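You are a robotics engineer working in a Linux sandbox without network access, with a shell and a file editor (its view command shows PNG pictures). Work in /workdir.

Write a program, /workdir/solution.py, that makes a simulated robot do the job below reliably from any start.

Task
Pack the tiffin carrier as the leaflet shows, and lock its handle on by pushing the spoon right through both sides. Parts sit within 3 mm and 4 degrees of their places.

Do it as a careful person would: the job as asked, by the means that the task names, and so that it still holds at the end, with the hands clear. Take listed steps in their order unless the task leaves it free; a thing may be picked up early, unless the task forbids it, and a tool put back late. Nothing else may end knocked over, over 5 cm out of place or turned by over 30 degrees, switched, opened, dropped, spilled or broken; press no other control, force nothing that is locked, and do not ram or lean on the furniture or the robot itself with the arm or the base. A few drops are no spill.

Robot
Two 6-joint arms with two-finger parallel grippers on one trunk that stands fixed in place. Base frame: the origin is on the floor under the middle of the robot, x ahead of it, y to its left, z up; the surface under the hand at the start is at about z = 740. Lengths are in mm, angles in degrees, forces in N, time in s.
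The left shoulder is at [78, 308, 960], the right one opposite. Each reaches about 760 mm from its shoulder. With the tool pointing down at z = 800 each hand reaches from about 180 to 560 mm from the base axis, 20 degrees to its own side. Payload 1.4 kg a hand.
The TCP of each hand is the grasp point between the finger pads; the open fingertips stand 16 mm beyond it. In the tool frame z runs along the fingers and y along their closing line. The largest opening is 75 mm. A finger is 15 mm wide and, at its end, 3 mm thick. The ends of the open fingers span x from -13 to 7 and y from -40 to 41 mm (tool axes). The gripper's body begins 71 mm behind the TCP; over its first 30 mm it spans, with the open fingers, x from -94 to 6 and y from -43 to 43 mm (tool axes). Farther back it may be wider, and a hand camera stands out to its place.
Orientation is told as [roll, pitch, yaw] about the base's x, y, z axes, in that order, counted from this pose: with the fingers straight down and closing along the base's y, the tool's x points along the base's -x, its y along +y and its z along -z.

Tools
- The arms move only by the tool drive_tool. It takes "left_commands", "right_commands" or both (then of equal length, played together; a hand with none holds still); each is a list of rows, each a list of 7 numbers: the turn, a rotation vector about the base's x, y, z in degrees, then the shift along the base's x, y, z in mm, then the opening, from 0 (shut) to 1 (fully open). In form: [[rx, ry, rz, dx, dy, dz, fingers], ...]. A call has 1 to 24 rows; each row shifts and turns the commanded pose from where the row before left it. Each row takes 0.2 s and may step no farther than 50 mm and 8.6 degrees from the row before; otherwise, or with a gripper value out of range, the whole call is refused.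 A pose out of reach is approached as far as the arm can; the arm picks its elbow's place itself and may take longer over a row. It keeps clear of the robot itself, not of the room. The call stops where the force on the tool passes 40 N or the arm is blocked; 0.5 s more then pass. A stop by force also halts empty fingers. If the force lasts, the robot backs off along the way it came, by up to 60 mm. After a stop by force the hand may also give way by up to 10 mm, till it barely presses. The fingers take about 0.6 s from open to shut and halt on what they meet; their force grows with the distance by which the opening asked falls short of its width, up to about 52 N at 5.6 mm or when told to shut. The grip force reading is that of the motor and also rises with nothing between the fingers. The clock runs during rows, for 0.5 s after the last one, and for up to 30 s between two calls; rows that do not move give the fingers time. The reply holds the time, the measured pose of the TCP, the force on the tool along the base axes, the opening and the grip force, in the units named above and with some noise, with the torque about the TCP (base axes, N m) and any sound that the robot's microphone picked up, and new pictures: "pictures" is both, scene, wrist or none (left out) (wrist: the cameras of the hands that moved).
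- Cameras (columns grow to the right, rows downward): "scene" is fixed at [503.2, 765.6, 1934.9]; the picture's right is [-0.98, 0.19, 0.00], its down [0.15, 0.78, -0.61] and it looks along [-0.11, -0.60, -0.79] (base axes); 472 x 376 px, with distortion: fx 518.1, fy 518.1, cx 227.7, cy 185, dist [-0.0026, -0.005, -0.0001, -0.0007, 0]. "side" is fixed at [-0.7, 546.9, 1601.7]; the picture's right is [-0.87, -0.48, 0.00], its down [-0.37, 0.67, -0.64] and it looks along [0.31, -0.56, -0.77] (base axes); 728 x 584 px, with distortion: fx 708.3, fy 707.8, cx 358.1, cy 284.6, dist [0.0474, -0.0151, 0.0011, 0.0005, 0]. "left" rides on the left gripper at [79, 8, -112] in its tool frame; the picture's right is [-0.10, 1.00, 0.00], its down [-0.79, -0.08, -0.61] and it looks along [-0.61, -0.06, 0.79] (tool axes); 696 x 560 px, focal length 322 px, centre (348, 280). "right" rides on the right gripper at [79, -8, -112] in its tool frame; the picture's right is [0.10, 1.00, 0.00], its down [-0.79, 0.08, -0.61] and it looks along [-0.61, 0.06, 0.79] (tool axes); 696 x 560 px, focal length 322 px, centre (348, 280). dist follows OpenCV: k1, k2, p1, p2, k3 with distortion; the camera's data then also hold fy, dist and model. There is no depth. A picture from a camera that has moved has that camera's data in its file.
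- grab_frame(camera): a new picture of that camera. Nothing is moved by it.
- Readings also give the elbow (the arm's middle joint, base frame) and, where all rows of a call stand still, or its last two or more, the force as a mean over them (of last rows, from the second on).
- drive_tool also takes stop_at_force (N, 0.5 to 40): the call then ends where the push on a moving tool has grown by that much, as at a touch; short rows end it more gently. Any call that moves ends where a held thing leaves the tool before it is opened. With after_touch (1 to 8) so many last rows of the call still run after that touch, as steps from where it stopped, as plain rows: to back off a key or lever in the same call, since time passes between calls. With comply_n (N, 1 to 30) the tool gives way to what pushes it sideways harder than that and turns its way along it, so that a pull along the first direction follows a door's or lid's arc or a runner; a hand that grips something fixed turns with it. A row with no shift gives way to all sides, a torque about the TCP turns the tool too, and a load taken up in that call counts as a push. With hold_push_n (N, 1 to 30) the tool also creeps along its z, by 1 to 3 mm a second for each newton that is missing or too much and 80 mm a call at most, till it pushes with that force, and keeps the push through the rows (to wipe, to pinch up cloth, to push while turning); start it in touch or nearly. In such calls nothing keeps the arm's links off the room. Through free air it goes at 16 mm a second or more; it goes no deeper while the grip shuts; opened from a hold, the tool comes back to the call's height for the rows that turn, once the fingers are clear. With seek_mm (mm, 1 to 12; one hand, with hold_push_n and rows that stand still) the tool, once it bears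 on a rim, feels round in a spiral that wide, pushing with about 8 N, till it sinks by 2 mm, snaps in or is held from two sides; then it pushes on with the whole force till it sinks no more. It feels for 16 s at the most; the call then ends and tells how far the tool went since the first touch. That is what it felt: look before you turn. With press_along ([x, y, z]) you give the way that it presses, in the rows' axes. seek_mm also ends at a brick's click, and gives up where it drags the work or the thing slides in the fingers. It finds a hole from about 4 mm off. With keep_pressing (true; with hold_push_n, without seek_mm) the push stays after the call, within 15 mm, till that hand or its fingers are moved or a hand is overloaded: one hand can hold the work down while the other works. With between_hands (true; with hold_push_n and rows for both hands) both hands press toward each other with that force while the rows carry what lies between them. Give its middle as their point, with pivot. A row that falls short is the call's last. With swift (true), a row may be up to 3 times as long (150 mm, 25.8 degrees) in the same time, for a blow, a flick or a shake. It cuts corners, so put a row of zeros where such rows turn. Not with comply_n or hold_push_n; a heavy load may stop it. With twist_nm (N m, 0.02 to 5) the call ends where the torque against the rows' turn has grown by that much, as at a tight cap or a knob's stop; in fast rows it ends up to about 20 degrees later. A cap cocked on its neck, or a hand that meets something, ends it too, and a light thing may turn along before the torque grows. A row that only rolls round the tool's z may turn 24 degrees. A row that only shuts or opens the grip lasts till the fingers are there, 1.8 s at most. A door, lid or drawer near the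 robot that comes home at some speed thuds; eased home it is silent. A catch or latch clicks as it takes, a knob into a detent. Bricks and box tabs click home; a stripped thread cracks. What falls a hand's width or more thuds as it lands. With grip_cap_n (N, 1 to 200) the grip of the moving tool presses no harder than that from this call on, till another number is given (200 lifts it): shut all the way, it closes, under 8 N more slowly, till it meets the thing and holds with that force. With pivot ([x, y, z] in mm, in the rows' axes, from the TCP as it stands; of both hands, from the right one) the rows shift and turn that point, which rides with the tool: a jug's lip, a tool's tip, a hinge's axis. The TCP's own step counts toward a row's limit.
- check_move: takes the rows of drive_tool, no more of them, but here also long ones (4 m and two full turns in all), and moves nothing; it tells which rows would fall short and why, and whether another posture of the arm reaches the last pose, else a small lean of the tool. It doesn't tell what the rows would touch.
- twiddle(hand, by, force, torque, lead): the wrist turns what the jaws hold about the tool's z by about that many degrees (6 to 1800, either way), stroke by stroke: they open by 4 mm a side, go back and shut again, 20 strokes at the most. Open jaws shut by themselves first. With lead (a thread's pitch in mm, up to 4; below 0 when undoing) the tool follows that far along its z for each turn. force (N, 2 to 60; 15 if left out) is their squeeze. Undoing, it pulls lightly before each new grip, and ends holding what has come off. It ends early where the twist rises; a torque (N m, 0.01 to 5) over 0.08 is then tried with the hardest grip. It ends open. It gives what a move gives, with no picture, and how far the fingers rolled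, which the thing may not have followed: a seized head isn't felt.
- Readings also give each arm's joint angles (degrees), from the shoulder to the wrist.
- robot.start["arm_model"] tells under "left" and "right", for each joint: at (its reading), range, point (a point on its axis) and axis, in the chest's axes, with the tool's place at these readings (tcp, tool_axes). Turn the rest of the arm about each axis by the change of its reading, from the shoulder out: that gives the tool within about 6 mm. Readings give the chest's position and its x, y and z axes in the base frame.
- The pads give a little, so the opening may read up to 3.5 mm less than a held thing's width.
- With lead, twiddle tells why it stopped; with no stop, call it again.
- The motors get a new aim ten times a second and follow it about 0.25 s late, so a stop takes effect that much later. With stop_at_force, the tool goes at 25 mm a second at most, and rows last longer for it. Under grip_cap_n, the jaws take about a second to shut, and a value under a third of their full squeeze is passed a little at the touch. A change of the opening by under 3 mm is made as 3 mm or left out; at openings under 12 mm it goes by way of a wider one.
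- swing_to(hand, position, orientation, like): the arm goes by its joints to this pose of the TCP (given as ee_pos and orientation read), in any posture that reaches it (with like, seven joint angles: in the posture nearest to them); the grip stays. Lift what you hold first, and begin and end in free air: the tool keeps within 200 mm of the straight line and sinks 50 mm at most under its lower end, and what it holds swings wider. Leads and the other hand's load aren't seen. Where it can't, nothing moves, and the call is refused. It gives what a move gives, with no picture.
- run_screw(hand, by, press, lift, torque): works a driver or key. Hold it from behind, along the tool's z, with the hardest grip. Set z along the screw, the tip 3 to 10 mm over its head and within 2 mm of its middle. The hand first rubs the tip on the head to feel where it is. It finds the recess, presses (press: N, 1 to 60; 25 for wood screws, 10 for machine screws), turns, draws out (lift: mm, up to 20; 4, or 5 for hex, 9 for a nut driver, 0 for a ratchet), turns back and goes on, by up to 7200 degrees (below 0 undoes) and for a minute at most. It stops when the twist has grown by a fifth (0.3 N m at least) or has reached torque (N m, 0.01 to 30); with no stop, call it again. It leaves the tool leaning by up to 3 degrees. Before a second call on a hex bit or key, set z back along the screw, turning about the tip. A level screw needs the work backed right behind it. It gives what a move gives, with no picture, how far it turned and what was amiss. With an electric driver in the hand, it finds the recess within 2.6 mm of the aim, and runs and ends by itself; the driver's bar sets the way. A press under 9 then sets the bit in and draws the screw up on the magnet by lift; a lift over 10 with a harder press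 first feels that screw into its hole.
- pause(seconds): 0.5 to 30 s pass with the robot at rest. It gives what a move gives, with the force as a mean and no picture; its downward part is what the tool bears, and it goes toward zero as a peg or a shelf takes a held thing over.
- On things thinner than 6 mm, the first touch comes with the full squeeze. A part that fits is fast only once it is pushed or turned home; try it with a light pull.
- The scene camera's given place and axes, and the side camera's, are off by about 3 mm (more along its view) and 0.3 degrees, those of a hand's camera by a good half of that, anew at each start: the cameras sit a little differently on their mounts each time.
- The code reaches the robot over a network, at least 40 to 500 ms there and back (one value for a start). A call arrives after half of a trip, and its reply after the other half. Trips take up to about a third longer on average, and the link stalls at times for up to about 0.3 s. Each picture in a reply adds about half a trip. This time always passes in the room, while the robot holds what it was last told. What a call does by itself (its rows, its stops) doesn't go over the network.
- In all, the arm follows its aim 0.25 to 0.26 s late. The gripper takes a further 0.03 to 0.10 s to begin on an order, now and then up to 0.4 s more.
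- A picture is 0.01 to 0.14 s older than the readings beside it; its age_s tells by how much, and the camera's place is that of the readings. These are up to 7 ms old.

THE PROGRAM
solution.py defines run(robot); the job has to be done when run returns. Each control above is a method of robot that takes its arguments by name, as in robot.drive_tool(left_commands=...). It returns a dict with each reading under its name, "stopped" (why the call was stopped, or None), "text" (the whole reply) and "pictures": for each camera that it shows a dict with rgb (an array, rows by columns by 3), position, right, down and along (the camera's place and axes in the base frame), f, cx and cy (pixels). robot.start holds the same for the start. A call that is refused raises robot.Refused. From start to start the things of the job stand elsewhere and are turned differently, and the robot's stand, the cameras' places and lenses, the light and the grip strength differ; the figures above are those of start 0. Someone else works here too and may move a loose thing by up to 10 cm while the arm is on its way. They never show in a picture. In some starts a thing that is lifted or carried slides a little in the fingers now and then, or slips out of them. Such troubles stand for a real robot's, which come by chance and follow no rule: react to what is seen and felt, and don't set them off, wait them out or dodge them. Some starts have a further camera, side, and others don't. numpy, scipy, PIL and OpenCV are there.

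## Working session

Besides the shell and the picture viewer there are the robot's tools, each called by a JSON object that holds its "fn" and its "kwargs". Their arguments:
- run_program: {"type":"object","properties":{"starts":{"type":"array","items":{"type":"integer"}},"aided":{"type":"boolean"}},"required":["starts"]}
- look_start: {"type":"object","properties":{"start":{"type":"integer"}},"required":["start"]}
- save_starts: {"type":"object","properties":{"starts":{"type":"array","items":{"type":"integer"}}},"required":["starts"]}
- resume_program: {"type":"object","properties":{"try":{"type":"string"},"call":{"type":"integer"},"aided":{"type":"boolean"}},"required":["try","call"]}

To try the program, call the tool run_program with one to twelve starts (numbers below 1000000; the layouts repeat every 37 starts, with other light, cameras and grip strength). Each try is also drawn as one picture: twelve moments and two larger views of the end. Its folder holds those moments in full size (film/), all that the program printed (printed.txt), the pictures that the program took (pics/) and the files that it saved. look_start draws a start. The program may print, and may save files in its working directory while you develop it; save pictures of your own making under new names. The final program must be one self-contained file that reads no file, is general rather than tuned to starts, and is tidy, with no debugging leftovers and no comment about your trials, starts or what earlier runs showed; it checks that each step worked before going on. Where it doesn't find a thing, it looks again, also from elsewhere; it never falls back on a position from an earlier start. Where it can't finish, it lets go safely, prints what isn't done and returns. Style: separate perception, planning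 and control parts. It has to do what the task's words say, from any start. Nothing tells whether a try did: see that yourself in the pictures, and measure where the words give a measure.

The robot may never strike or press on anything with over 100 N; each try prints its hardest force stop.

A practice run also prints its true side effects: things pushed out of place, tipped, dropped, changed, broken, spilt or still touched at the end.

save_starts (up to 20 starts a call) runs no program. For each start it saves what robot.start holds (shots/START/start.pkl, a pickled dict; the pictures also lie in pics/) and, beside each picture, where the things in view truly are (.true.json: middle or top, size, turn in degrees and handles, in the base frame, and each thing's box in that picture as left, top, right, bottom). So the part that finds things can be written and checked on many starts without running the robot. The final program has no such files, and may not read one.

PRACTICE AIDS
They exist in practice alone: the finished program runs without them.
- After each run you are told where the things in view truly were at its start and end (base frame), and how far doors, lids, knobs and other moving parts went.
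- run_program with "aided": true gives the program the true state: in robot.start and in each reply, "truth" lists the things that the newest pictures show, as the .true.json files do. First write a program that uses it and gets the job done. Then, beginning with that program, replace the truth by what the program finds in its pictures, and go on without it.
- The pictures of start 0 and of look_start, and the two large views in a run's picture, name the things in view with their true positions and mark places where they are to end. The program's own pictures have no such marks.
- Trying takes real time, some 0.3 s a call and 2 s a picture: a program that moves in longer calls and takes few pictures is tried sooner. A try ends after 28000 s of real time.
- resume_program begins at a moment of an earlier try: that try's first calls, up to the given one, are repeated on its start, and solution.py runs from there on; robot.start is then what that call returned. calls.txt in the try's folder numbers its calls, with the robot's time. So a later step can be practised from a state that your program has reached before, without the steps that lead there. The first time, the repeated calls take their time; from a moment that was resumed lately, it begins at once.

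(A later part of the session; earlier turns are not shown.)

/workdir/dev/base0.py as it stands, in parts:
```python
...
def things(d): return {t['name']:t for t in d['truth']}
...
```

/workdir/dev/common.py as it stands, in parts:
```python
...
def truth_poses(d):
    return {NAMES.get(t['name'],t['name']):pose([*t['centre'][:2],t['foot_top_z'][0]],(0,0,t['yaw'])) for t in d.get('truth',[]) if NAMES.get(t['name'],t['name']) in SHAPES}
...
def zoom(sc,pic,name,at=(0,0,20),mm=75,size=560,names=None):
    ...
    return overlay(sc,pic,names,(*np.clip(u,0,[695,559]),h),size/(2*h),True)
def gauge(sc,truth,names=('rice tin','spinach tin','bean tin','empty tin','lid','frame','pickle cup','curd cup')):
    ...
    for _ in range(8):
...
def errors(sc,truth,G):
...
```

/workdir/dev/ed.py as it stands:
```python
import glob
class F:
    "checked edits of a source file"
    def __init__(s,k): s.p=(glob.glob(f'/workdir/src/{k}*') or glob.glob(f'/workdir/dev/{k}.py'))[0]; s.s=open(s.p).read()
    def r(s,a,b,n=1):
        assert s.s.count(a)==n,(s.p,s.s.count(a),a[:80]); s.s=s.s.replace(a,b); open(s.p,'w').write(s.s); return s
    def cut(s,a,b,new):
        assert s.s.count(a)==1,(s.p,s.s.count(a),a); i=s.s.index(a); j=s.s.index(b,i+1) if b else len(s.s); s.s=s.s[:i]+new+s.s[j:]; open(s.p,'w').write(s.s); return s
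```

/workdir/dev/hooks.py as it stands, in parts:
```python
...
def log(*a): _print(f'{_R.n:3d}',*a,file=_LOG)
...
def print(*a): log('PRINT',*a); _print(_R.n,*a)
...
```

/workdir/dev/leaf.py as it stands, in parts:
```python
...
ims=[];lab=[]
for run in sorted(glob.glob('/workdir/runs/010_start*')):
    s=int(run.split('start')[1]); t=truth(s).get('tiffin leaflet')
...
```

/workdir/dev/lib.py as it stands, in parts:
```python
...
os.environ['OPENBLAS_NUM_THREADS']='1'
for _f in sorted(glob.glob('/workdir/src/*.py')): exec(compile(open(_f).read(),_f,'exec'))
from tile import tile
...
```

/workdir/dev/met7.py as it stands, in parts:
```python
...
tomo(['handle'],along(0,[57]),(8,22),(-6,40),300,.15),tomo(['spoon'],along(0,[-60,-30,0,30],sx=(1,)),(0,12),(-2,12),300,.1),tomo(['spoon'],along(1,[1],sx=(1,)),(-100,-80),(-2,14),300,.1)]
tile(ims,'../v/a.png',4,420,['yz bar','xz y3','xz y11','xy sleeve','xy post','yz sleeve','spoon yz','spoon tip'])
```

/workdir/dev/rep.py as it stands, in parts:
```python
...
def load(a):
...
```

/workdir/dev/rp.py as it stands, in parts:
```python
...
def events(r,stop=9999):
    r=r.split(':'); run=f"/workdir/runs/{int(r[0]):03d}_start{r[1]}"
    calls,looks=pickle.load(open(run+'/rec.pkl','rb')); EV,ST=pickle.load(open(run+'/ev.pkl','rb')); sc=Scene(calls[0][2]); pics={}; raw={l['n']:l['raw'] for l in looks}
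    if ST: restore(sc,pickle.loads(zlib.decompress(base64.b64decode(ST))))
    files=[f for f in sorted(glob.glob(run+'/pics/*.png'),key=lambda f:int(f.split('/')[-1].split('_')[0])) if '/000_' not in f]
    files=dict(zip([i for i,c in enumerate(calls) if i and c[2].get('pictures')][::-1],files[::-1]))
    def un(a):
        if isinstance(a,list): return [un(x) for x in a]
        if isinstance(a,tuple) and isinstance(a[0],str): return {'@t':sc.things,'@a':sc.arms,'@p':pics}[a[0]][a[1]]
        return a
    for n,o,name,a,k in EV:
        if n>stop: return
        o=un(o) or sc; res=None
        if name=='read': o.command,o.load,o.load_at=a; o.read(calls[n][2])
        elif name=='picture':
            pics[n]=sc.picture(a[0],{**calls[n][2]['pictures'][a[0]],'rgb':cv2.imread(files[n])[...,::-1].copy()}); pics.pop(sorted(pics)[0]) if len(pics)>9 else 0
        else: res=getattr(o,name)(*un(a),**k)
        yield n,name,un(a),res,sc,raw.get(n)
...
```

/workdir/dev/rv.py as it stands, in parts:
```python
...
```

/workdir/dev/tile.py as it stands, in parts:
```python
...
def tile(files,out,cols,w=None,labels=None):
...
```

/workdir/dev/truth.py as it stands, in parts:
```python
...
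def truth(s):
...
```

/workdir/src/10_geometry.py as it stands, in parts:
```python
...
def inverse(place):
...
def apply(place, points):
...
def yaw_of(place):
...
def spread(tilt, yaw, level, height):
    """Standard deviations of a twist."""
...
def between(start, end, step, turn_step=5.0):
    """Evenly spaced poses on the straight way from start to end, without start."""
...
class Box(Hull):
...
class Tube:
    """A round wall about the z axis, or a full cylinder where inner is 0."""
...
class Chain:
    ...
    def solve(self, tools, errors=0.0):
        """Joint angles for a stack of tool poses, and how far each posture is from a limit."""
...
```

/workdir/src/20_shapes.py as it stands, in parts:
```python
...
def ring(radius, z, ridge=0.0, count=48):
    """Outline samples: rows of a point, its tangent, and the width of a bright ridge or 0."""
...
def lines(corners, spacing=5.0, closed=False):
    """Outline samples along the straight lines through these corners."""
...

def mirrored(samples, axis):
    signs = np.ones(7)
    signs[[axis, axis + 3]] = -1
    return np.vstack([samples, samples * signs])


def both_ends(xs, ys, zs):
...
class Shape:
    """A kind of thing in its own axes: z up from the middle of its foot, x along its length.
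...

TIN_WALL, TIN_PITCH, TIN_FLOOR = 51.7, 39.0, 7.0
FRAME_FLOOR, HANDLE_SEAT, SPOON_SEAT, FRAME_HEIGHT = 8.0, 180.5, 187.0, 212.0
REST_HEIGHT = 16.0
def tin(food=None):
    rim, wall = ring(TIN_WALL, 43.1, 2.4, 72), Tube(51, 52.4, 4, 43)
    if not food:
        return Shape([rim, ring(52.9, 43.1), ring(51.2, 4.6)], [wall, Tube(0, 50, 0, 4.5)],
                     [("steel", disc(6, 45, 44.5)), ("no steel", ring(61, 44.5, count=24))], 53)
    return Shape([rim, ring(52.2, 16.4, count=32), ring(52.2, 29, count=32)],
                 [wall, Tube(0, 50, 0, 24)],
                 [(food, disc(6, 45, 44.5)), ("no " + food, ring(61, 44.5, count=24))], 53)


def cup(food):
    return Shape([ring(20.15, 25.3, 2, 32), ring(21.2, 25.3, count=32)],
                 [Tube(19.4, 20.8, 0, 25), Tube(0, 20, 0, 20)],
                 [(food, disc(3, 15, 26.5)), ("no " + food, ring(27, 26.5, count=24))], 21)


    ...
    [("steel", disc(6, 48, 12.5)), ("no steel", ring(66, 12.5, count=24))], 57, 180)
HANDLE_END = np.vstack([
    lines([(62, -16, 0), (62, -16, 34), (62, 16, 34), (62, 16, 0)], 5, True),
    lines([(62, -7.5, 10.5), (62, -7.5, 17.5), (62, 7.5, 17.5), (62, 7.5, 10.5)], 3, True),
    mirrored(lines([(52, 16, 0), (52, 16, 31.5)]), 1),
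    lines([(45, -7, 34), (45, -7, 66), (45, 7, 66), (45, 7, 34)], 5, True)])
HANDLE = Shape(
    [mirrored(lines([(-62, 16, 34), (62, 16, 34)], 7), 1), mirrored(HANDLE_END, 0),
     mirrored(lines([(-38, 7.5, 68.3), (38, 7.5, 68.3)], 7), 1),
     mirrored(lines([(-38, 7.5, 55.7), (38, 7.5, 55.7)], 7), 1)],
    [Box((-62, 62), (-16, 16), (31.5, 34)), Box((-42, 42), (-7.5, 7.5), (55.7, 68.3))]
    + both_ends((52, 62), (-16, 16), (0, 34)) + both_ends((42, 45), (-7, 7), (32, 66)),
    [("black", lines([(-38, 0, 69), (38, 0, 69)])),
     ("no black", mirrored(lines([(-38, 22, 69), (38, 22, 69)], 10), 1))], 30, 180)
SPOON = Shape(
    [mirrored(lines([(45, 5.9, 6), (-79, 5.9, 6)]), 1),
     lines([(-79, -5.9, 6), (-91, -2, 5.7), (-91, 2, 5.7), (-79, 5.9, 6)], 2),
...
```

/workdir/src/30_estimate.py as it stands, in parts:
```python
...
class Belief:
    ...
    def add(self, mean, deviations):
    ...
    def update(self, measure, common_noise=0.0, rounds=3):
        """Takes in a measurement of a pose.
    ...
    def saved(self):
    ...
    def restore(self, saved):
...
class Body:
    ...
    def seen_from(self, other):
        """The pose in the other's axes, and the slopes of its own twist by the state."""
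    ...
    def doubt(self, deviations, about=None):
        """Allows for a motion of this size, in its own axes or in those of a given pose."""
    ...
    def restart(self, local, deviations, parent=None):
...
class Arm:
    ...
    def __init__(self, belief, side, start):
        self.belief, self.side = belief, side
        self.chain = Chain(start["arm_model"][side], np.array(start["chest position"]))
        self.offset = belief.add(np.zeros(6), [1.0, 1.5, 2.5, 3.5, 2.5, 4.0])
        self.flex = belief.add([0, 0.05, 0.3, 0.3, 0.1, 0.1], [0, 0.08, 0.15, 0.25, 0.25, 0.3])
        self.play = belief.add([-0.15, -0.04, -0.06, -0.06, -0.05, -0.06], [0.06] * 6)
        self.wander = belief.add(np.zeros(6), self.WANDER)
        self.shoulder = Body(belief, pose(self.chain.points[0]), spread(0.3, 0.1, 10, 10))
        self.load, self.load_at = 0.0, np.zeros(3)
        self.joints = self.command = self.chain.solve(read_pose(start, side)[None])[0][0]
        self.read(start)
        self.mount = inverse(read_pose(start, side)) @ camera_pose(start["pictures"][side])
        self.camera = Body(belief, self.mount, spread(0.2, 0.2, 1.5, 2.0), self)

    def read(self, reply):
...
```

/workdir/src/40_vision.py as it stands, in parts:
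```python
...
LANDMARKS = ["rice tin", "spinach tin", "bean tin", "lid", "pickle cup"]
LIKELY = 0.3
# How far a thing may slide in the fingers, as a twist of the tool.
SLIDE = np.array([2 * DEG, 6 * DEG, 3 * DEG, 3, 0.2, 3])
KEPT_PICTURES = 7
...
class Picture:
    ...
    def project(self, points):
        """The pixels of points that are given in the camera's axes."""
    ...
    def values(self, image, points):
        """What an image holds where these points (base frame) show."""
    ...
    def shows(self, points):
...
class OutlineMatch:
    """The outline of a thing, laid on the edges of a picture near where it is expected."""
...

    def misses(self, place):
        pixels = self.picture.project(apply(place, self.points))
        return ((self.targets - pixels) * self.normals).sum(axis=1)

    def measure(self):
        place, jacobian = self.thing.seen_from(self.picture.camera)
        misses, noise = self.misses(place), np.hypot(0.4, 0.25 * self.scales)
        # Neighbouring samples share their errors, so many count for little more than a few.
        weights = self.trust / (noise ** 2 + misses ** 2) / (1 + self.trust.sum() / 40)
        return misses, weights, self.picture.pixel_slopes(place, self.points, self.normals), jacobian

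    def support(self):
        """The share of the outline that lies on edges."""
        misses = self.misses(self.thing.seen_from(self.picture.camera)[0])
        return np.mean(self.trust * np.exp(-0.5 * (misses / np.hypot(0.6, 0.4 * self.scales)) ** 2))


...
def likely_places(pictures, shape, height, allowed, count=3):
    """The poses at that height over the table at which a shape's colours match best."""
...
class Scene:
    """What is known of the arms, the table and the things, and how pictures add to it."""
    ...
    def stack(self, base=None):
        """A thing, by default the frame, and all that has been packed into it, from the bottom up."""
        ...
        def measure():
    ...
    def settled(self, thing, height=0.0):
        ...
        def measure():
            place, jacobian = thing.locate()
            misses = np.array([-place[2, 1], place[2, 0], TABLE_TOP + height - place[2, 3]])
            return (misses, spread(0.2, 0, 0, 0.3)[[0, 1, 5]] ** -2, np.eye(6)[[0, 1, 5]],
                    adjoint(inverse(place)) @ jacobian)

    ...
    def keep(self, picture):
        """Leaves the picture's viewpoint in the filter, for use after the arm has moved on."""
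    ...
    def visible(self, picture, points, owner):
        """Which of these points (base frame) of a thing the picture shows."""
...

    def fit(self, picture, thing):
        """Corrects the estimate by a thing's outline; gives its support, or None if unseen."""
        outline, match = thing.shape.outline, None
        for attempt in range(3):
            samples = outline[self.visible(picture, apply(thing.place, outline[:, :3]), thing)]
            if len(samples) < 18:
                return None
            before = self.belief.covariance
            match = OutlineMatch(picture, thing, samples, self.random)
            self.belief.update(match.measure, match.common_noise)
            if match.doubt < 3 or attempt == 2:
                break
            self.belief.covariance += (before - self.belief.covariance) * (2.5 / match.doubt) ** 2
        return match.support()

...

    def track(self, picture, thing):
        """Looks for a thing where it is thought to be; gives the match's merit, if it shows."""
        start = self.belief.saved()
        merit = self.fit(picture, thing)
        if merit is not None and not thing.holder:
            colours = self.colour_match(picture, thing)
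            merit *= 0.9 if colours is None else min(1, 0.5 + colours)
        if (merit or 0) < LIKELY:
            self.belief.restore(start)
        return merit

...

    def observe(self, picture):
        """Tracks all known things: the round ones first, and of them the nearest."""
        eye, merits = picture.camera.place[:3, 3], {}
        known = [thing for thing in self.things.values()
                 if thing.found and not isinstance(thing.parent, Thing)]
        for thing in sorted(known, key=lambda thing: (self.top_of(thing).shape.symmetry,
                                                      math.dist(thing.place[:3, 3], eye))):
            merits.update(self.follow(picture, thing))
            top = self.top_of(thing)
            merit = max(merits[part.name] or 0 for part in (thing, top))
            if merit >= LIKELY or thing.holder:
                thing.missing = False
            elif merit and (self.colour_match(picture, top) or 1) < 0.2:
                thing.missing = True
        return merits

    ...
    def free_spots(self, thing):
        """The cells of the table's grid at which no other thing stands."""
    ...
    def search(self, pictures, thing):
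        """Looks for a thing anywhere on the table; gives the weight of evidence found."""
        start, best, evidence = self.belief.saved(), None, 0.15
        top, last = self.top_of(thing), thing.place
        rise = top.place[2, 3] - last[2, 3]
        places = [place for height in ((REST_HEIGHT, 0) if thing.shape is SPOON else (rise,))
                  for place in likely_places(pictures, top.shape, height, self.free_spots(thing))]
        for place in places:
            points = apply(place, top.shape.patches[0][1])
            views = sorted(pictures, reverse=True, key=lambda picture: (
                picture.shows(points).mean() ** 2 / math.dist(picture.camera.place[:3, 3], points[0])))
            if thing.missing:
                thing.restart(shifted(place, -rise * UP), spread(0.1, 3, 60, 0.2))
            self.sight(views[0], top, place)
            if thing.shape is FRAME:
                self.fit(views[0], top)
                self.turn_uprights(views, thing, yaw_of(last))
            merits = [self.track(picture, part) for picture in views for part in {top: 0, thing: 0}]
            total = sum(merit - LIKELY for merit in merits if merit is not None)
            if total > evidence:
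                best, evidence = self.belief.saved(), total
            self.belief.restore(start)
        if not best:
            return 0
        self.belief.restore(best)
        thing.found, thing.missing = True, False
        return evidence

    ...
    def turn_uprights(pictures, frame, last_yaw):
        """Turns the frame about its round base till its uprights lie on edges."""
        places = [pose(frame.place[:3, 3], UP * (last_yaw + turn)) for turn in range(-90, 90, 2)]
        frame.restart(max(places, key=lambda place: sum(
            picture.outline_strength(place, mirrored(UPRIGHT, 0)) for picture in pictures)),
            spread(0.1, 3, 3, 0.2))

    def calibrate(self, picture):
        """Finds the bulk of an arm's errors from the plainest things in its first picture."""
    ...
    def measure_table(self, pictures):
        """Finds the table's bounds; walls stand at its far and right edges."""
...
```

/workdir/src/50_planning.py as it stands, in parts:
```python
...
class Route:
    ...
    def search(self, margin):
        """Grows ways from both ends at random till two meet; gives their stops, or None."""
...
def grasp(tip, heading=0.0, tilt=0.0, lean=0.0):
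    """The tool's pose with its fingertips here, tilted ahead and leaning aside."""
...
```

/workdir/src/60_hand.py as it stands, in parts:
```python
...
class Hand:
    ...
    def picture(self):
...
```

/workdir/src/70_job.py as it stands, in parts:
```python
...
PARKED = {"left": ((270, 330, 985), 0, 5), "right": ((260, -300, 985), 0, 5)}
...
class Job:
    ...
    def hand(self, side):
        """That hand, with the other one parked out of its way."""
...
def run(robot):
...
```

View /workdir/v/a.png

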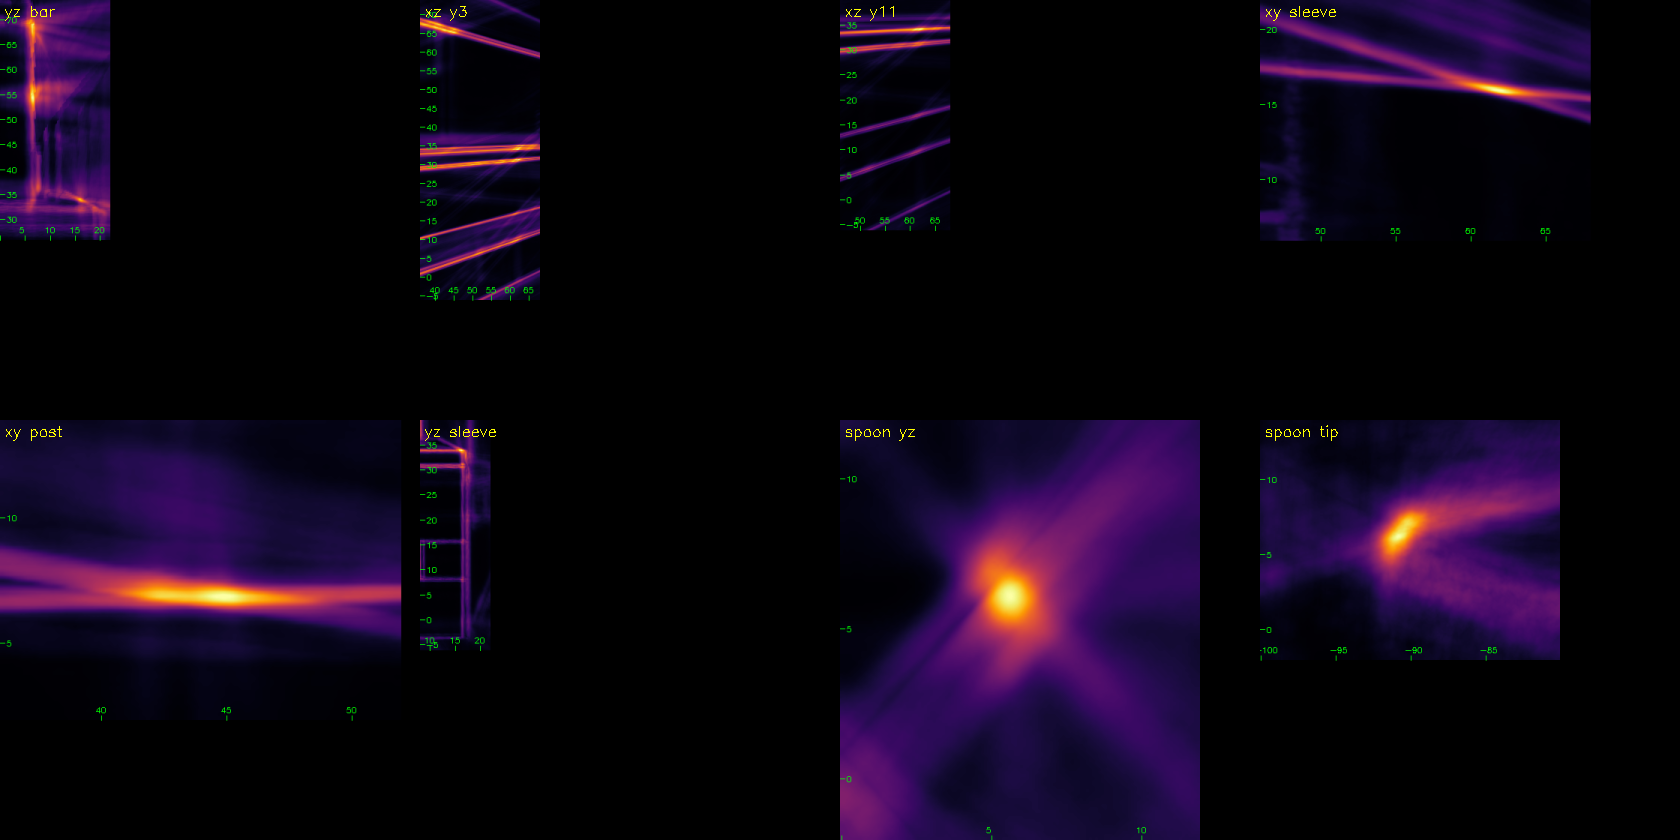

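```bash
cd /workdir/dev && (Q=1 timeout 500 python3 rp.py 19:21 19:5 19:4 19:43 17:17 19:40 > /tmp/before.txt; cat /tmp/before.txt) && cat > /tmp/e.py <<'E'
import sys; sys.path.insert(0,'/workdir/dev')
from ed import F
F('20').r("8.0, 180.5, 187.0","8.0, 179.5, 187.0").r('''[rim, ring(52.9, 43.1), ring(51.2, 4.6)], [wall, Tube(0, 50, 0, 4.5)],
''','''[rim, ring(52.7, 43), ring(50.5, 42.9), ring(51, 5.2)],
                     [wall, Tube(0, 50, 0, 4.5)],
''').r("51.7, 39.0, 7.0","51.6, 39.0, 7.0").r("ring(21.2, 25.3, count=32)],","ring(21.2, 25.3, count=32), ring(20.6, 0.6, count=32)],").cut('HANDLE_END =','SPOON = ','''HANDLE_END = np.vstack([
    lines([(62, -16, 0), (62, -16, 35), (62, 16, 35), (62, 16, 0)], 5, True),
    lines([(62, -7.5, 11.5), (62, -7.5, 18.5), (62, 7.5, 18.5), (62, 7.5, 11.5)], 3, True),
    lines([(62, -16, 32.4), (62, 16, 32.4)], 8),
    mirrored(lines([(62, 16, 0), (51.5, 16, 0), (51.5, 16, 32.5)]), 1),
    lines([(45, -6.9, 35), (45, -6.9, 66.3), (45, 6.9, 66.3), (45, 6.9, 35)], 5, True)])
HANDLE = Shape(
    [mirrored(lines([(-62, 16, 35), (62, 16, 35)], 7), 1), mirrored(HANDLE_END, 0),
     mirrored(lines([(-38, 6.6, 68.7), (38, 6.6, 68.7)], 7), 1),
     mirrored(lines([(-38, 6.6, 55), (38, 6.6, 55)], 7), 1)],
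    [Box((-62, 62), (-16, 16), (32.5, 35)), Box((-42, 42), (-6.6, 6.6), (55, 68.7))]
    + both_ends((51.5, 62), (-16, 16), (0, 35)) + both_ends((42, 45), (-6.9, 6.9), (33, 66.3)),
    [("black", lines([(-38, 0, 69), (38, 0, 69)])),
     ("no black", mirrored(lines([(-38, 22, 69), (38, 22, 69)], 10), 1))], 30, 180)
''').r('''def mirrored(''','''def moved(samples, place):
    return np.c_[apply(place, samples[:, :3]), samples[:, 3:6] @ place[:3, :3].T, samples[:, 6]]


def mirrored(''')
f=F('40')
f.r('''        """The share of the outline that lies on edges."""
        misses = self.misses(self.thing.seen_from(self.picture.camera)[0])
''','''        """The share of the outline that lies on edges, apart from the noise that all of it shares."""
        misses, weights, slopes, _ = self.measure()
        pull = self.common_noise @ slopes.T * weights
        misses -= slopes @ np.linalg.solve(np.eye(6) + pull @ slopes, pull @ misses)
''').cut('    def misses(self','        # Neighbouring','''    def measure(self):
        place, jacobian = self.thing.seen_from(self.picture.camera)
        misses = ((self.targets - self.picture.project(apply(place, self.points))) * self.normals).sum(1)
        noise = np.hypot(0.4, 0.25 * self.scales)
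''')
f.r("spread(0.2, 0, 0, 0.3)[[0, 1, 5]]","spread(LEVEL, 0, 0, 0.2)[[0, 1, 5]]").r("spread(0.1, 3, 60, 0.2)","spread(LEVEL, 3, 60, 0.2)").r("spread(0.1, 3, 3, 0.2)","spread(LEVEL, 3, 3, 0.2)").r("LIKELY = 0.3\n","LIKELY = 0.3\nLEVEL = 0.02\n")
f.cut('    def fit(self','    def observe','''    def shown_outline(self, picture, parts):
        """The outline samples of these parts that a picture shows, in the axes of the first."""
        outlines = [moved(part.shape.outline, part.place) for part in parts]
        return moved(np.vstack([outline[self.visible(picture, outline[:, :3], part)]
                                for outline, part in zip(outlines, parts)]), inverse(parts[0].place))

    def fit(self, picture, thing, *riders):
        """Corrects the estimate by a thing's outline; gives its support, or None if unseen.

        With its riders' outlines too, the fit is a rough one that leaves doubt for those to come.
        """
        for attempt in range(3):
            samples = self.shown_outline(picture, [thing, *riders])
            if len(samples) < 18:
                return None
            before = self.belief.covariance
            match = OutlineMatch(picture, thing, samples, self.random)
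            self.belief.update(match.measure, match.common_noise)
            done = match.doubt < 3 or attempt == 2
            if riders or not done:
                self.belief.covariance += (before - self.belief.covariance) * min(2.5 / match.doubt, 1) ** 2
            if done:
                return match.support()

    def colour_match(self, picture, thing):
        """How well a thing's main colour shows where it is thought to be; None if it is hidden."""
        colour, points = thing.shape.patches[0]
        points = apply(thing.place, points)
        shown = self.visible(picture, points, thing)
        return picture.values(picture.colours[colour], points[shown]).mean() if shown.mean() > 0.3 else None

    def track(self, picture, thing, *riders):
        """Looks for a thing where it is thought to be; gives the match's merit, if it shows."""
        start = self.belief.saved()
        merit = self.fit(picture, thing, *riders)
        if merit is not None and not (thing.parent or riders):
            colours = self.colour_match(picture, thing)
            merit *= 0.9 if colours is None else min(1, 0.5 + colours)
        if (merit or 0) < LIKELY:
            self.belief.restore(start)
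        return merit

    def follow(self, picture, thing):
        """Tracks a thing and what is in it; it may have been pushed, or have slid in the fingers."""
        start, parts = self.belief.saved(), self.stack(thing)
        merit = self.track(picture, *parts)
        if merit is not None and merit < 0.75:
            unmoved = self.belief.saved()
            to_beat = max(merit, LIKELY) + 1.3 / math.sqrt(len(self.shown_outline(picture, parts)) + 1)
            self.belief.restore(start)
            if thing.holder:
                thing.doubt(SLIDE, about=self.arms[thing.holder].place)
            else:
                thing.doubt(spread(0, 5, 6, 0))
            if_moved = self.track(picture, *parts) or 0
            if if_moved > to_beat:
                merit = if_moved
            else:
                self.belief.restore(unmoved)
        return {part.name: self.track(picture, part) if parts[1:] else merit for part in parts}

''')
f.r("(self.colour_match(picture, top) or 1) < 0.2","self.lacks_colour(picture, top)").r('''    def track(self''','''    def lacks_colour(self, picture, thing):
        share = self.colour_match(picture, thing)
        return share is not None and share < 0.2

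    def track(self''')
E
python3 /tmp/e.py && timeout 500 python3 rp.py 19:21 19:5 19:4 19:43 17:17 19:40
```

```text
19:21 rms [ 0.67  0.52  0.38] 
19:5 rms [ 0.43  0.64  0.29] 
19:4 rms [ 1.76  0.42  1.18] 
19:43 rms [ 0.92  1.07  0.62] 
17:17 rms [ 0.78  0.49  0.72] 
19:40 rms [ 0.82  0.69  0.75] 
19:21 rms [ 0.63  0.56  0.33] rice^-0.3,0.8,-0.3/67 rice_0.0,0.4,0.2/83 spin^-0.6,0.5,-0.3/79 spin_-0.7,0.1,-0.3/75 bean^-0.6,1.1,0.1/62 bean_-0.1,0.6,0.5/55 empt^-0.3,1.0,-0.1/53 empt_-0.2,-0.2,0.8/64 pick^-1.2,0.0,-0.1/58 pick_-0.6,0.1,0.2/55 curd^-1.2,-0.9,0.2/52 curd_-1.1,-0.3,0.4/80 lid^-0.3,0.0,-0.1/72 lid_-0.3,-0.2,0.2/70 hand^0.1,0.3,0.2/64
19:5 rms [ 0.41  0.90  0.30] rice^-0.4,0.7,0.3/63 rice_-0.6,1.6,0.2/75 spin^-0.3,0.9,-0.4/78 spin_0.1,0.6,0.5/68 bean^0.6,0.5,-0.0/81 bean_0.2,0.5,-0.1/85
19:4 rms [ 2.78  0.40  2.88] rice^0.3,-0.2,0.1/70 rice_0.5,0.4,0.5/74 spin^0.2,-0.1,0.6/83 spin_0.7,-0.2,0.8/74 bean^-0.2,-0.5,1.2/71 bean_-0.4,-0.1,1.1/83 empt^-0.1,0.2,0.2/66 empt_0.1,0.1,0.8/68 pick^1.0,-0.2,0.7/60 pick_0.3,0.5,0.9/75 curd^0.0,0.3,1.3/61 curd_-6.8,0.8,11.3/32 lid^0.4,-0.0,-0.0/76 lid_0.0,0.4,0.6/72 hand^0.1,-0.6,0.2/71 hand_-0.3,-0.7,0.6/71 spoo^-9.1,0.4,2.2/72
19:43 rms [ 0.80  0.42  0.64] rice^0.4,-0.4,-0.1/78 rice_0.7,0.0,0.7/78 spin^0.4,-0.3,0.6/78 spin_0.4,-0.6,0.2/75 bean^0.3,-0.1,-0.1/84 bean_0.4,-0.1,0.0/73 empt^0.2,-0.9,0.4/73 empt_0.9,-0.7,0.8/66 pick^-0.6,-0.1,0.6/59 pick_0.0,-0.6,0.6/57 curd^-0.6,-0.3,0.5/53 curd_0.5,-0.5,1.2/75 lid^0.6,-0.5,0.8/76 lid_1.0,-0.2,0.6/69 hand^0.3,-0.2,-0.3/67 hand_0.8,-0.1,0.1/68 spoo^-2.2,-0.0,-1.4/67 spoo_-1.3,0.3,0.3/66
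17:17 rms [ 0.83  0.32  0.66] rice^0.2,-0.2,-0.4/86 rice_0.7,0.4,-0.2/89 spin^0.6,-0.2,0.6/83 spin_0.6,-0.2,0.5/77 bean^0.6,-0.3,-0.2/87 bean_-0.3,-0.1,0.1/63 empt^0.7,-0.2,1.3/55 empt_0.1,0.2,0.6/65 pick^-0.3,-0.5,0.9/45 pick_0.2,-0.2,0.8/61 curd^-0.6,-0.5,1.2/50 curd_-1.5,-0.1,0.0/64 lid^0.9,-0.6,0.8/73 lid_-0.2,-0.2,0.5/65 hand^1.0,-0.4,0.5/76 hand_-0.2,-0.2,0.6/63 spoo^-2.2,-0.3,-0.3/64 spoo_-0.8,0.5,0.8/63
19:40 rms [ 91.56  51.99   4.10] rice^17.6,-9.6,3.3/9 rice_16.8,-8.7,1.9/15 spin^-11.4,-8.8,3.8/47 spin_-10.5,-14.9,2.4/23 bean^-20.2,-38.5,7.7/19 bean_-21.0,-39.3,9.3/16 empt^132.5,67.8,2.3/60 empt_127.6,68.3,3.1/72 pick^123.2,84.2,2.1/48 pick_123.1,83.4,0.9/67 curd^131.8,52.8,-1.0/54 curd_131.9,53.4,-0.2/64
```

```bash
cd /workdir/dev && cat det2.py | cut -c1-220; ls ../runs | cut -c1-3 | uniq -c | tr '\n' ' '; for r in 005 007 009 011 012; do d=$(ls -d ../runs/${r}_* | head -1); echo $d $(ls $d); done
```

```text
from lib import *
ims=[];lab=[]
for s in (17,20,25):
  seen=set(); pics=[]
  for sc,pic,i in replay(f'runs/010_start{s}/log.pkl'):
    if pic.arm.side not in seen: sc.calibrate(pic); seen.add(pic.arm.side)
    m=sc.observe(pic)
    for n in LANDMARKS:
        if not sc.things[n].found: sc.search([pic],sc.things[n])
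    sc.keep(pic); pics.append(pic)
  sc.measure_table(pics)
  for n,t in sc.things.items():
      if not t.found: sc.search(pics,t)
  G=gauge(sc,sc.truth)
  print(s,*[(n,(inverse(sc.truth[n])@G@sc.things[n].place)[:3,3]) for n in ('spoon','leaflet','pickle cup')])
  t=sc.things['curd cup']; T=inverse(G)@sc.truth['curd cup']
  print([(p[:2,3]-T[:2,3]).round() for p in likely_places(pics,t.shape,0,sc.free_spots(t))])
  t.restart(T,spread(.1,1,1,.1)); t.found=True
  for p in pics:
      r=sc.track(p,t)
      if r is not None: ims.append(zoom(sc,p,'curd cup',mm=45,size=280)); lab.append(f'{s} {r:.2f} {sc.colour_match(p,t) or 0:.2f}')
  if s==17:
    for p in pics:
      r=sc.track(p,sc.things['pickle cup'])
      if r is not None: ims.append(zoom(sc,p,'pickle cup',mm=45,size=280)); lab.append(f'{s} {r:.2f}')
tile(ims,'v/a.png',6,280,lab)
      1 002       1 004       1 005       3 006       1 007       2 008       2 009      12 010       1 011       3 012       3 013       3 014       2 015       2 016       4 017       2 018       6 019 ../runs/005_start4 calls.txt film film.png log.pkl pics printed.txt solution.py
../runs/007_start22 calls.txt film film.png log.pkl moves.txt pics printed.txt solution.py
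../runs/009_start19 calls.txt film film.png moves.txt out.pkl pics printed.txt solution.py
../runs/011_start4 calls.txt film film.png log.txt pics printed.txt rec.pkl solution.py
../runs/012_start21 calls.txt film film.png log.txt pics printed.txt solution.py
```

```bash
cd /workdir/dev && cat > sv.py <<'E'
"sv.py: the survey's errors over recorded runs (only those over 6 mm / 6 degrees are shown)"
from rp import *
def old(run):
    L=pickle.load(open(run+'/log.pkl','rb')); sc=Scene(L[0][2]); truth={}; seen=set(); pics=[]
    for t,c,d in L:
        truth.update(truth_poses(d))
        if t.startswith('move'):
            for h,a in sc.arms.items(): a.read(d); a.command=a.joints
        if t.startswith('pic'):
            for h,p in d['pictures'].items():
                if h not in sc.arms: continue
                pic=sc.picture(h,p)
                if h not in seen: sc.calibrate(pic); seen.add(h)
                sc.observe(pic)
                for n in LANDMARKS:
                    if not sc.things[n].found: sc.search([pic],sc.things[n])
                sc.keep(pic); pics.append(pic)
    sc.measure_table(pics)
    for t in sc.things.values():
        if not t.found: sc.search(pics,t)
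    return sc,truth
def one(run):
    if '/010_' in run: sc,truth=old(run)
    else:
        for n,name,a,res,sc,raw in events(run[-12:].split('/')[-1].replace('_start',':') if 0 else run.split('/')[-1].replace('_start',':'),15):
            if raw: truth=truth_poses({'truth':raw.values()})
    E=errors(sc,truth,gauge(sc,truth))
    return run.split('/')[-1][1:].replace('_start',':')+' '+' '.join(f'{k[:4]}={v}' for k,v in E.items() if (k in truth or not sc.things[k].found) and (v=='--' or max(abs(float(x)) for x in v.split('/'))>6))
R=[r for r in sorted(glob.glob('/workdir/runs/'+(sys.argv[1] if sys.argv[1:] else '01[079]')+'_start*')) if r[-11:] not in ('017_start21','/017_start4','/017_start5')]
print(' | '.join(Pool(2).imap(one,R)))
E
timeout 560 python3 sv.py
```

```text
10:11 hand=-- rest=-- leaf=6.2/0 | 10:13 rest=-- | 10:17  | 10:20  | 10:24 rest=-- | 10:25  | 10:3 hand=-- | 10:31 rest=-- | 10:33 rest=-- | 10:34  | 10:36  | 10:8  | 17:17 rest=-- | 19:21 rest=-- | 19:4  | 19:40 empt=-- fram=-- curd=-- hand=-- rest=-- | 19:43  | 19:44 leaf=28.2/0 | 19:5 
```

```bash
cd /workdir/dev && sed -i "s#sorted(glob.glob('/workdir/src/\*.py'))#sorted(glob.glob(os.environ.get('SRC','/workdir/src')+'/*.py'))#" lib.py && SRC=$(ls -d /tmp/bak/* | tail -1) timeout 560 python3 sv.py; grep -c . ../runs/019_start40/log.txt; ./lq 19:40 0 24 | cut -c1-200
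```

```text
10:11 hand=-- rest=-- leaf=6.3/0 | 10:13 rest=-- | 10:17 leaf=6.8/0 | 10:20  | 10:24 rest=-- | 10:25 hand=-- | 10:3  | 10:31 rest=-- | 10:33 rest=-- | 10:34  | 10:36  | 10:8  | 17:17 curd=-- rest=-- | 19:21 rest=-- | 19:4  | 19:40 empt=-- fram=-- curd=-- hand=-- rest=-- spoo=-- leaf=-- | 19:43  | 19:44 leaf=39.3/0 | 19:5 
619
1 slide l[0.8 0.1 2.2]
3 look r pick 97 lid 72 
5 look r pick 4 lid 11 
7 look r pick? 5 lid? 3 
10 look l lid 78 pick 89 
12 look l 
14 look l lid 74 pick 87  15 search empty tin 6 0.00 [0 0 0] 0  15 search frame 6 0.00 [0 0 0] -120  15 search curd cup 6 0.00 [0 0 0] 0  15 search handle 6 0.00 [0 0 0] 0  15 search 0.00 [0 0 0] 0  1
17 look r pick? 4 lid? 6  17 search frame 1 0.19 [429 -178 740] -106 ('frame' [403 -142 846] -95 0 [740 952]) 18 travel l[1.9 0.2 1.4]
19 look l lid 77 pick 88 fram 50 20 travel l[-1.1 -0.5 -0.5] 21 travel r[0.4 -1.1 0.2]
22 look r pick 78 lid 62 fram 52 22 search empty tin 1 0.00 [0 0 0] 0 ('empty tin' [486 -413 762] 144 0 [740 784]) 23 travel r[-2 -2.1 0.3]
24 look r fram 53 24 search empty tin 2 0.19 [484 -446 740] 0 ('empty tin' [486 -413 762] 144 0 [740 784]) File "solution.py" line 2083 in run try: _run(_R) ~~~~^^^^ File "solution.py" line 1910 in ru
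```

```bash
cd /workdir/dev && ./lg 19:40 0 15 look; python3 rv.py 3 620 19:40,3 19:40,5 19:40,7 19:40,10 19:40,12 19:40,14
```

```text
 3 look r spin 66 pick 97 lid 72 bean 64 rice 75
 5 look r pick 4 lid 11 bean 9
 7 look r pick? 5 lid? 3 bean? 5 rice? 5
 10 look l rice 80 lid 78 pick 89 bean 84 spin 87
 12 look l bean 86
 14 look l lid 74 bean 87 pick 87 spin 88
```

View /workdir/v/a.png

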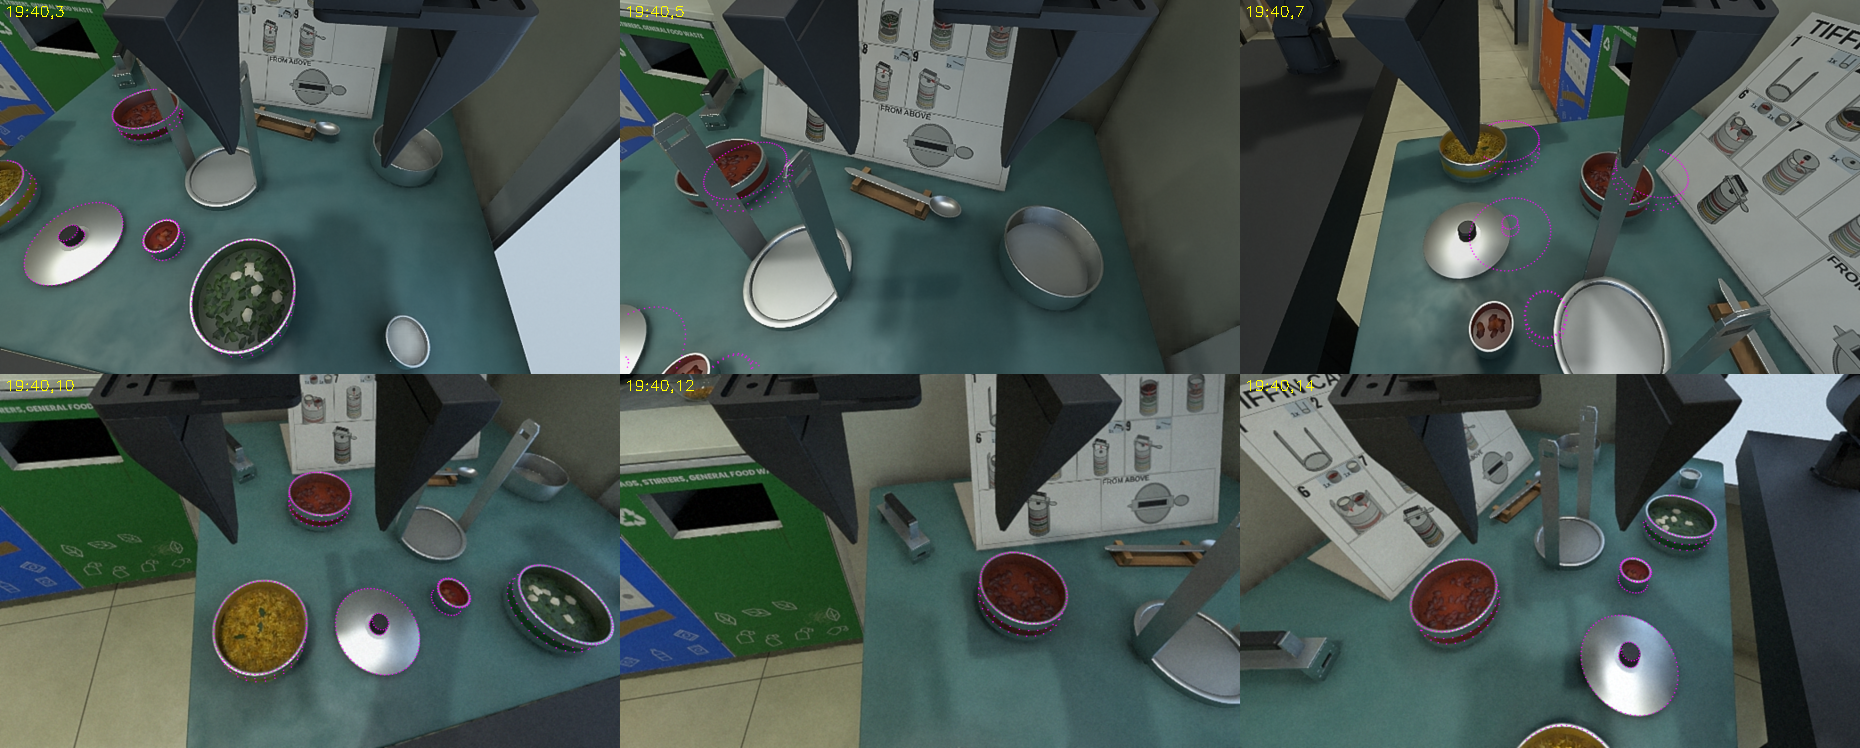

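```bash
cd /workdir/dev && python3 - <<'E'
from lib import *
np.set_printoptions(precision=1)
for r in sorted(glob.glob('../runs/01[5-9]_*')):
    S=sorted(glob.glob(r+'/state*.pkl'),key=lambda f:int(f.split('state')[1][:-4]))
    if not S: continue
    m=pickle.load(open(S[-1],'rb'))['b'][0]; print(r[8:],m[:6],m[36:42])
E
cat > /tmp/e.py <<'E'
import sys; sys.path.insert(0,'/workdir/dev')
from ed import F
F('40').cut('    def calibrate(self','    def measure_table','''    def take_bearings(self, picture):
        """Tracks all things in a wide view; if few of them match, the arm's errors are found anew."""
        start = self.saved()
        merits = np.array([merit for merit in self.observe(picture).values() if merit is not None])
        if (merits > 0.45).sum() <= len(merits) / 2:
            self.restore(start)
            self.calibrate(picture)
            self.observe(picture)
        for name in LANDMARKS:
            if not self.things[name].found:
                self.search([picture], self.things[name])
        self.keep(picture)

    def calibrate(self, picture):
        """Finds the bulk of an arm's errors from the plainest things on the table."""
        start, trials = self.saved(), [(0, self.saved())]
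        doubts = self.belief.covariance.copy()
        things = [thing for thing in map(self.things.get, LANDMARKS) if not thing.parent]
        for first in range(len(things)):
            evidence = sum(self.search([picture], thing) for thing in things[first:] + things[:first])
            trials.append((evidence, self.saved()))
            self.restore(start)
        self.restore(max(trials, key=lambda trial: trial[0])[1])
        self.belief.covariance += 0.03 * doubts
        for thing in things:
            thing.doubt(spread(0, 0, 1.5, 0))

''').r('''    def stack(self''','''    def saved(self):
        return self.belief.saved(), [(thing.found, thing.missing) for thing in self.things.values()]

    def restore(self, saved):
        self.belief.restore(saved[0])
        for thing, flags in zip(self.things.values(), saved[1]):
            thing.found, thing.missing = flags

    def stack(self''')
F('70').cut("                picture = hand.picture()\n                if lookout is","            hand.follow(between(hand.arm.place, grasp(*PARKED","""                pictures.append(hand.picture())
                scene.take_bearings(pictures[-1])
""").r("""                    self.scene.observe(pictures[-1])
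                    self.scene.keep(pictures[-1])
""","""                    self.scene.take_bearings(pictures[-1])
""")
F('hooks').r("'picture calibrate observe","'picture take_bearings calibrate observe")
F('sv').cut("                if h not in seen","    sc.measure_table","                sc.take_bearings(pic); pics.append(pic)\n").cut("    sc.measure_table","    E=errors",'''    return sc,truth,pics
def new(run):
    calls,looks=pickle.load(open(run+'/rec.pkl','rb')); sc=Scene(calls[0][2]); pics=[]; truth={}
    files=iter([f for f in sorted(glob.glob(run+'/pics/*.png'),key=lambda f:int(f.split('/')[-1].split('_')[0])) if '/000_' not in f])
    for k,kw,d in calls:
        truth.update(truth_poses(d))
        if k=='drive_tool': a=sc.arms[list(kw)[0][:-9]]; a.read(d); a.command=a.joints
        if k=='grab_frame':
            h=kw['camera']; pics.append(sc.picture(h,{**d['pictures'][h],'rgb':cv2.imread(next(files))[...,::-1].copy()})); sc.take_bearings(pics[-1])
            if len(pics)==6: return sc,truth,pics
def survey(run):
    sc,truth,pics=(old if '/010_' in run else new)(run)
    sc.measure_table(pics)
    for t in sc.things.values():
        if not t.found: sc.search(pics,t)
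    return sc,truth,pics
def one(run):
    sc,truth,pics=survey(run)
''').r("print(' | '","if __name__=='__main__': print(' | '")
E
python3 /tmp/e.py && timeout 560 python3 sv.py
```

```text
016_start21 [ 0.0 -0.5 -0.4 -3.0  0.2 -1.0] [-0.4  0.2  0.1  1.6 -0.4 -0.8]
016_start5 [-0.2 -0.0 -0.1  1.9 -0.6  4.6] [-0.7 -0.4 -0.0  6.5 -1.2  1.9]
017_start17 [-2.0 -0.5 -0.1  0.6 -1.8 -1.9] [ 0.7 -0.5 -0.5 -3.9 -1.8  4.1]
017_start21 [-0.1 -0.3 -1.0 -2.5  0.3 -0.9] [-0.1  0.1  0.2  1.6 -0.4 -0.7]
017_start4 [-1.0 -0.0  0.2  2.3 -2.2 -4.1] [ 0.2  0.1  0.2  3.4 -2.0  3.9]
019_start21 [-0.2 -0.2 -1.2 -2.4  0.4 -0.9] [-0.0  0.2  0.1  1.7 -0.4 -0.7]
019_start4 [-1.0 -0.2  0.2  2.3 -2.3 -4.2] [-0.0  0.3 -0.2  3.5 -1.8  3.7]
019_start40 [ 1.9 -0.9 -1.2 -1.3 -2.9 -3.0] [-2.9  0.1 -0.1 -3.6  0.3 -3.6]
019_start43 [-0.8 -0.4  0.4  3.2 -1.9  3.2] [-0.1  0.5 -0.3 -0.1 -0.7  0.4]
019_start44 [-0.2 -0.2 -0.3  0.1 -1.3 -0.4] [ 0.5  0.2 -0.9  1.4  0.8 -2.2]
019_start5 [-0.0 -0.0 -0.2  2.0 -0.7  4.7] [-0.9 -0.4 -0.4  6.7 -1.1  1.9]
10:11 hand=-- rest=-- | 10:13 rest=-- | 10:17  | 10:20  | 10:24 rest=-- | 10:25  | 10:3  | 10:31 rest=-- | 10:33 rest=-- | 10:34  | 10:36  | 10:8  | 17:17 rest=-- | 19:21 rest=-- | 19:4  | 19:40 hand=-- | 19:43  | 19:44  | 19:5 
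```

```bash
cd /workdir/dev && sed -i 's/\[1.0, 1.5, 2.5, 3.5, 2.5, 4.0\]/[1.6, 1.2, 1.5, 3.5, 2.5, 4.0]/' ../src/30* && cat > sv2.py <<'E'
from sv import *
def job(a):
    r,name=a.split(','); sc,truth,pics=survey('/workdir/runs/0'+r.replace(':','_start')); t=sc.things[name]; T=inverse(gauge(sc,truth))@truth[name]
    o=[r,name,t.found,[((p[:2,3]-T[:2,3]).round(),round(yaw_of(inverse(T)@p))) for p in likely_places(pics,t.shape,0,sc.free_spots(t))],sc.table.ravel(),T[:2,3].round()]
    t.restart(T,spread(.1,1,1,.1)); t.found=True; ims=[]
    for p in pics:
        m=sc.track(p,t)
        if m is not None: ims.append((zoom(sc,p,name,mm=80,size=280),f'{r} {m:.2f} {sc.colour_match(p,t) or 0:.2f}'))
    print(*o); return ims
I=sum(Pool(2).map(job,sys.argv[1:]),[]); tile([i[0] for i in I],'../v/a.png',7,260,[i[1] for i in I])
E
python3 sv2.py 10:11,handle 19:40,handle 10:11,rest 10:13,rest 19:21,rest 17:17,rest
```

```text
10:11 handle False [(array([ -83.00, -479.00]), -90), (array([-362.00, -386.00]), -174), (array([-125.00, -473.00]), -90)] [ 162.00 -519.00  771.00  228.00] [518.00  -4.00]
10:13 rest False [] [ 165.00 -423.00  771.00  330.00] [ 522.00 -104.00]
19:21 rest False [] [ 210.00 -477.00  765.00  273.00] [ 554.00 -114.00]
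19:40 handle True [(array([-2.00, -1.00]), -2), (array([-482.00, -559.00]), 62), (array([-482.00, -517.00]), 66)] [ 177.00 -525.00  804.00  231.00] [ 653.00  175.00]
10:11 rest False [] [ 162.00 -519.00  771.00  228.00] [ 522.00 -191.00]
17:17 rest False [] [ 168.00 -513.00  789.00  243.00] [ 519.00 -198.00]
```

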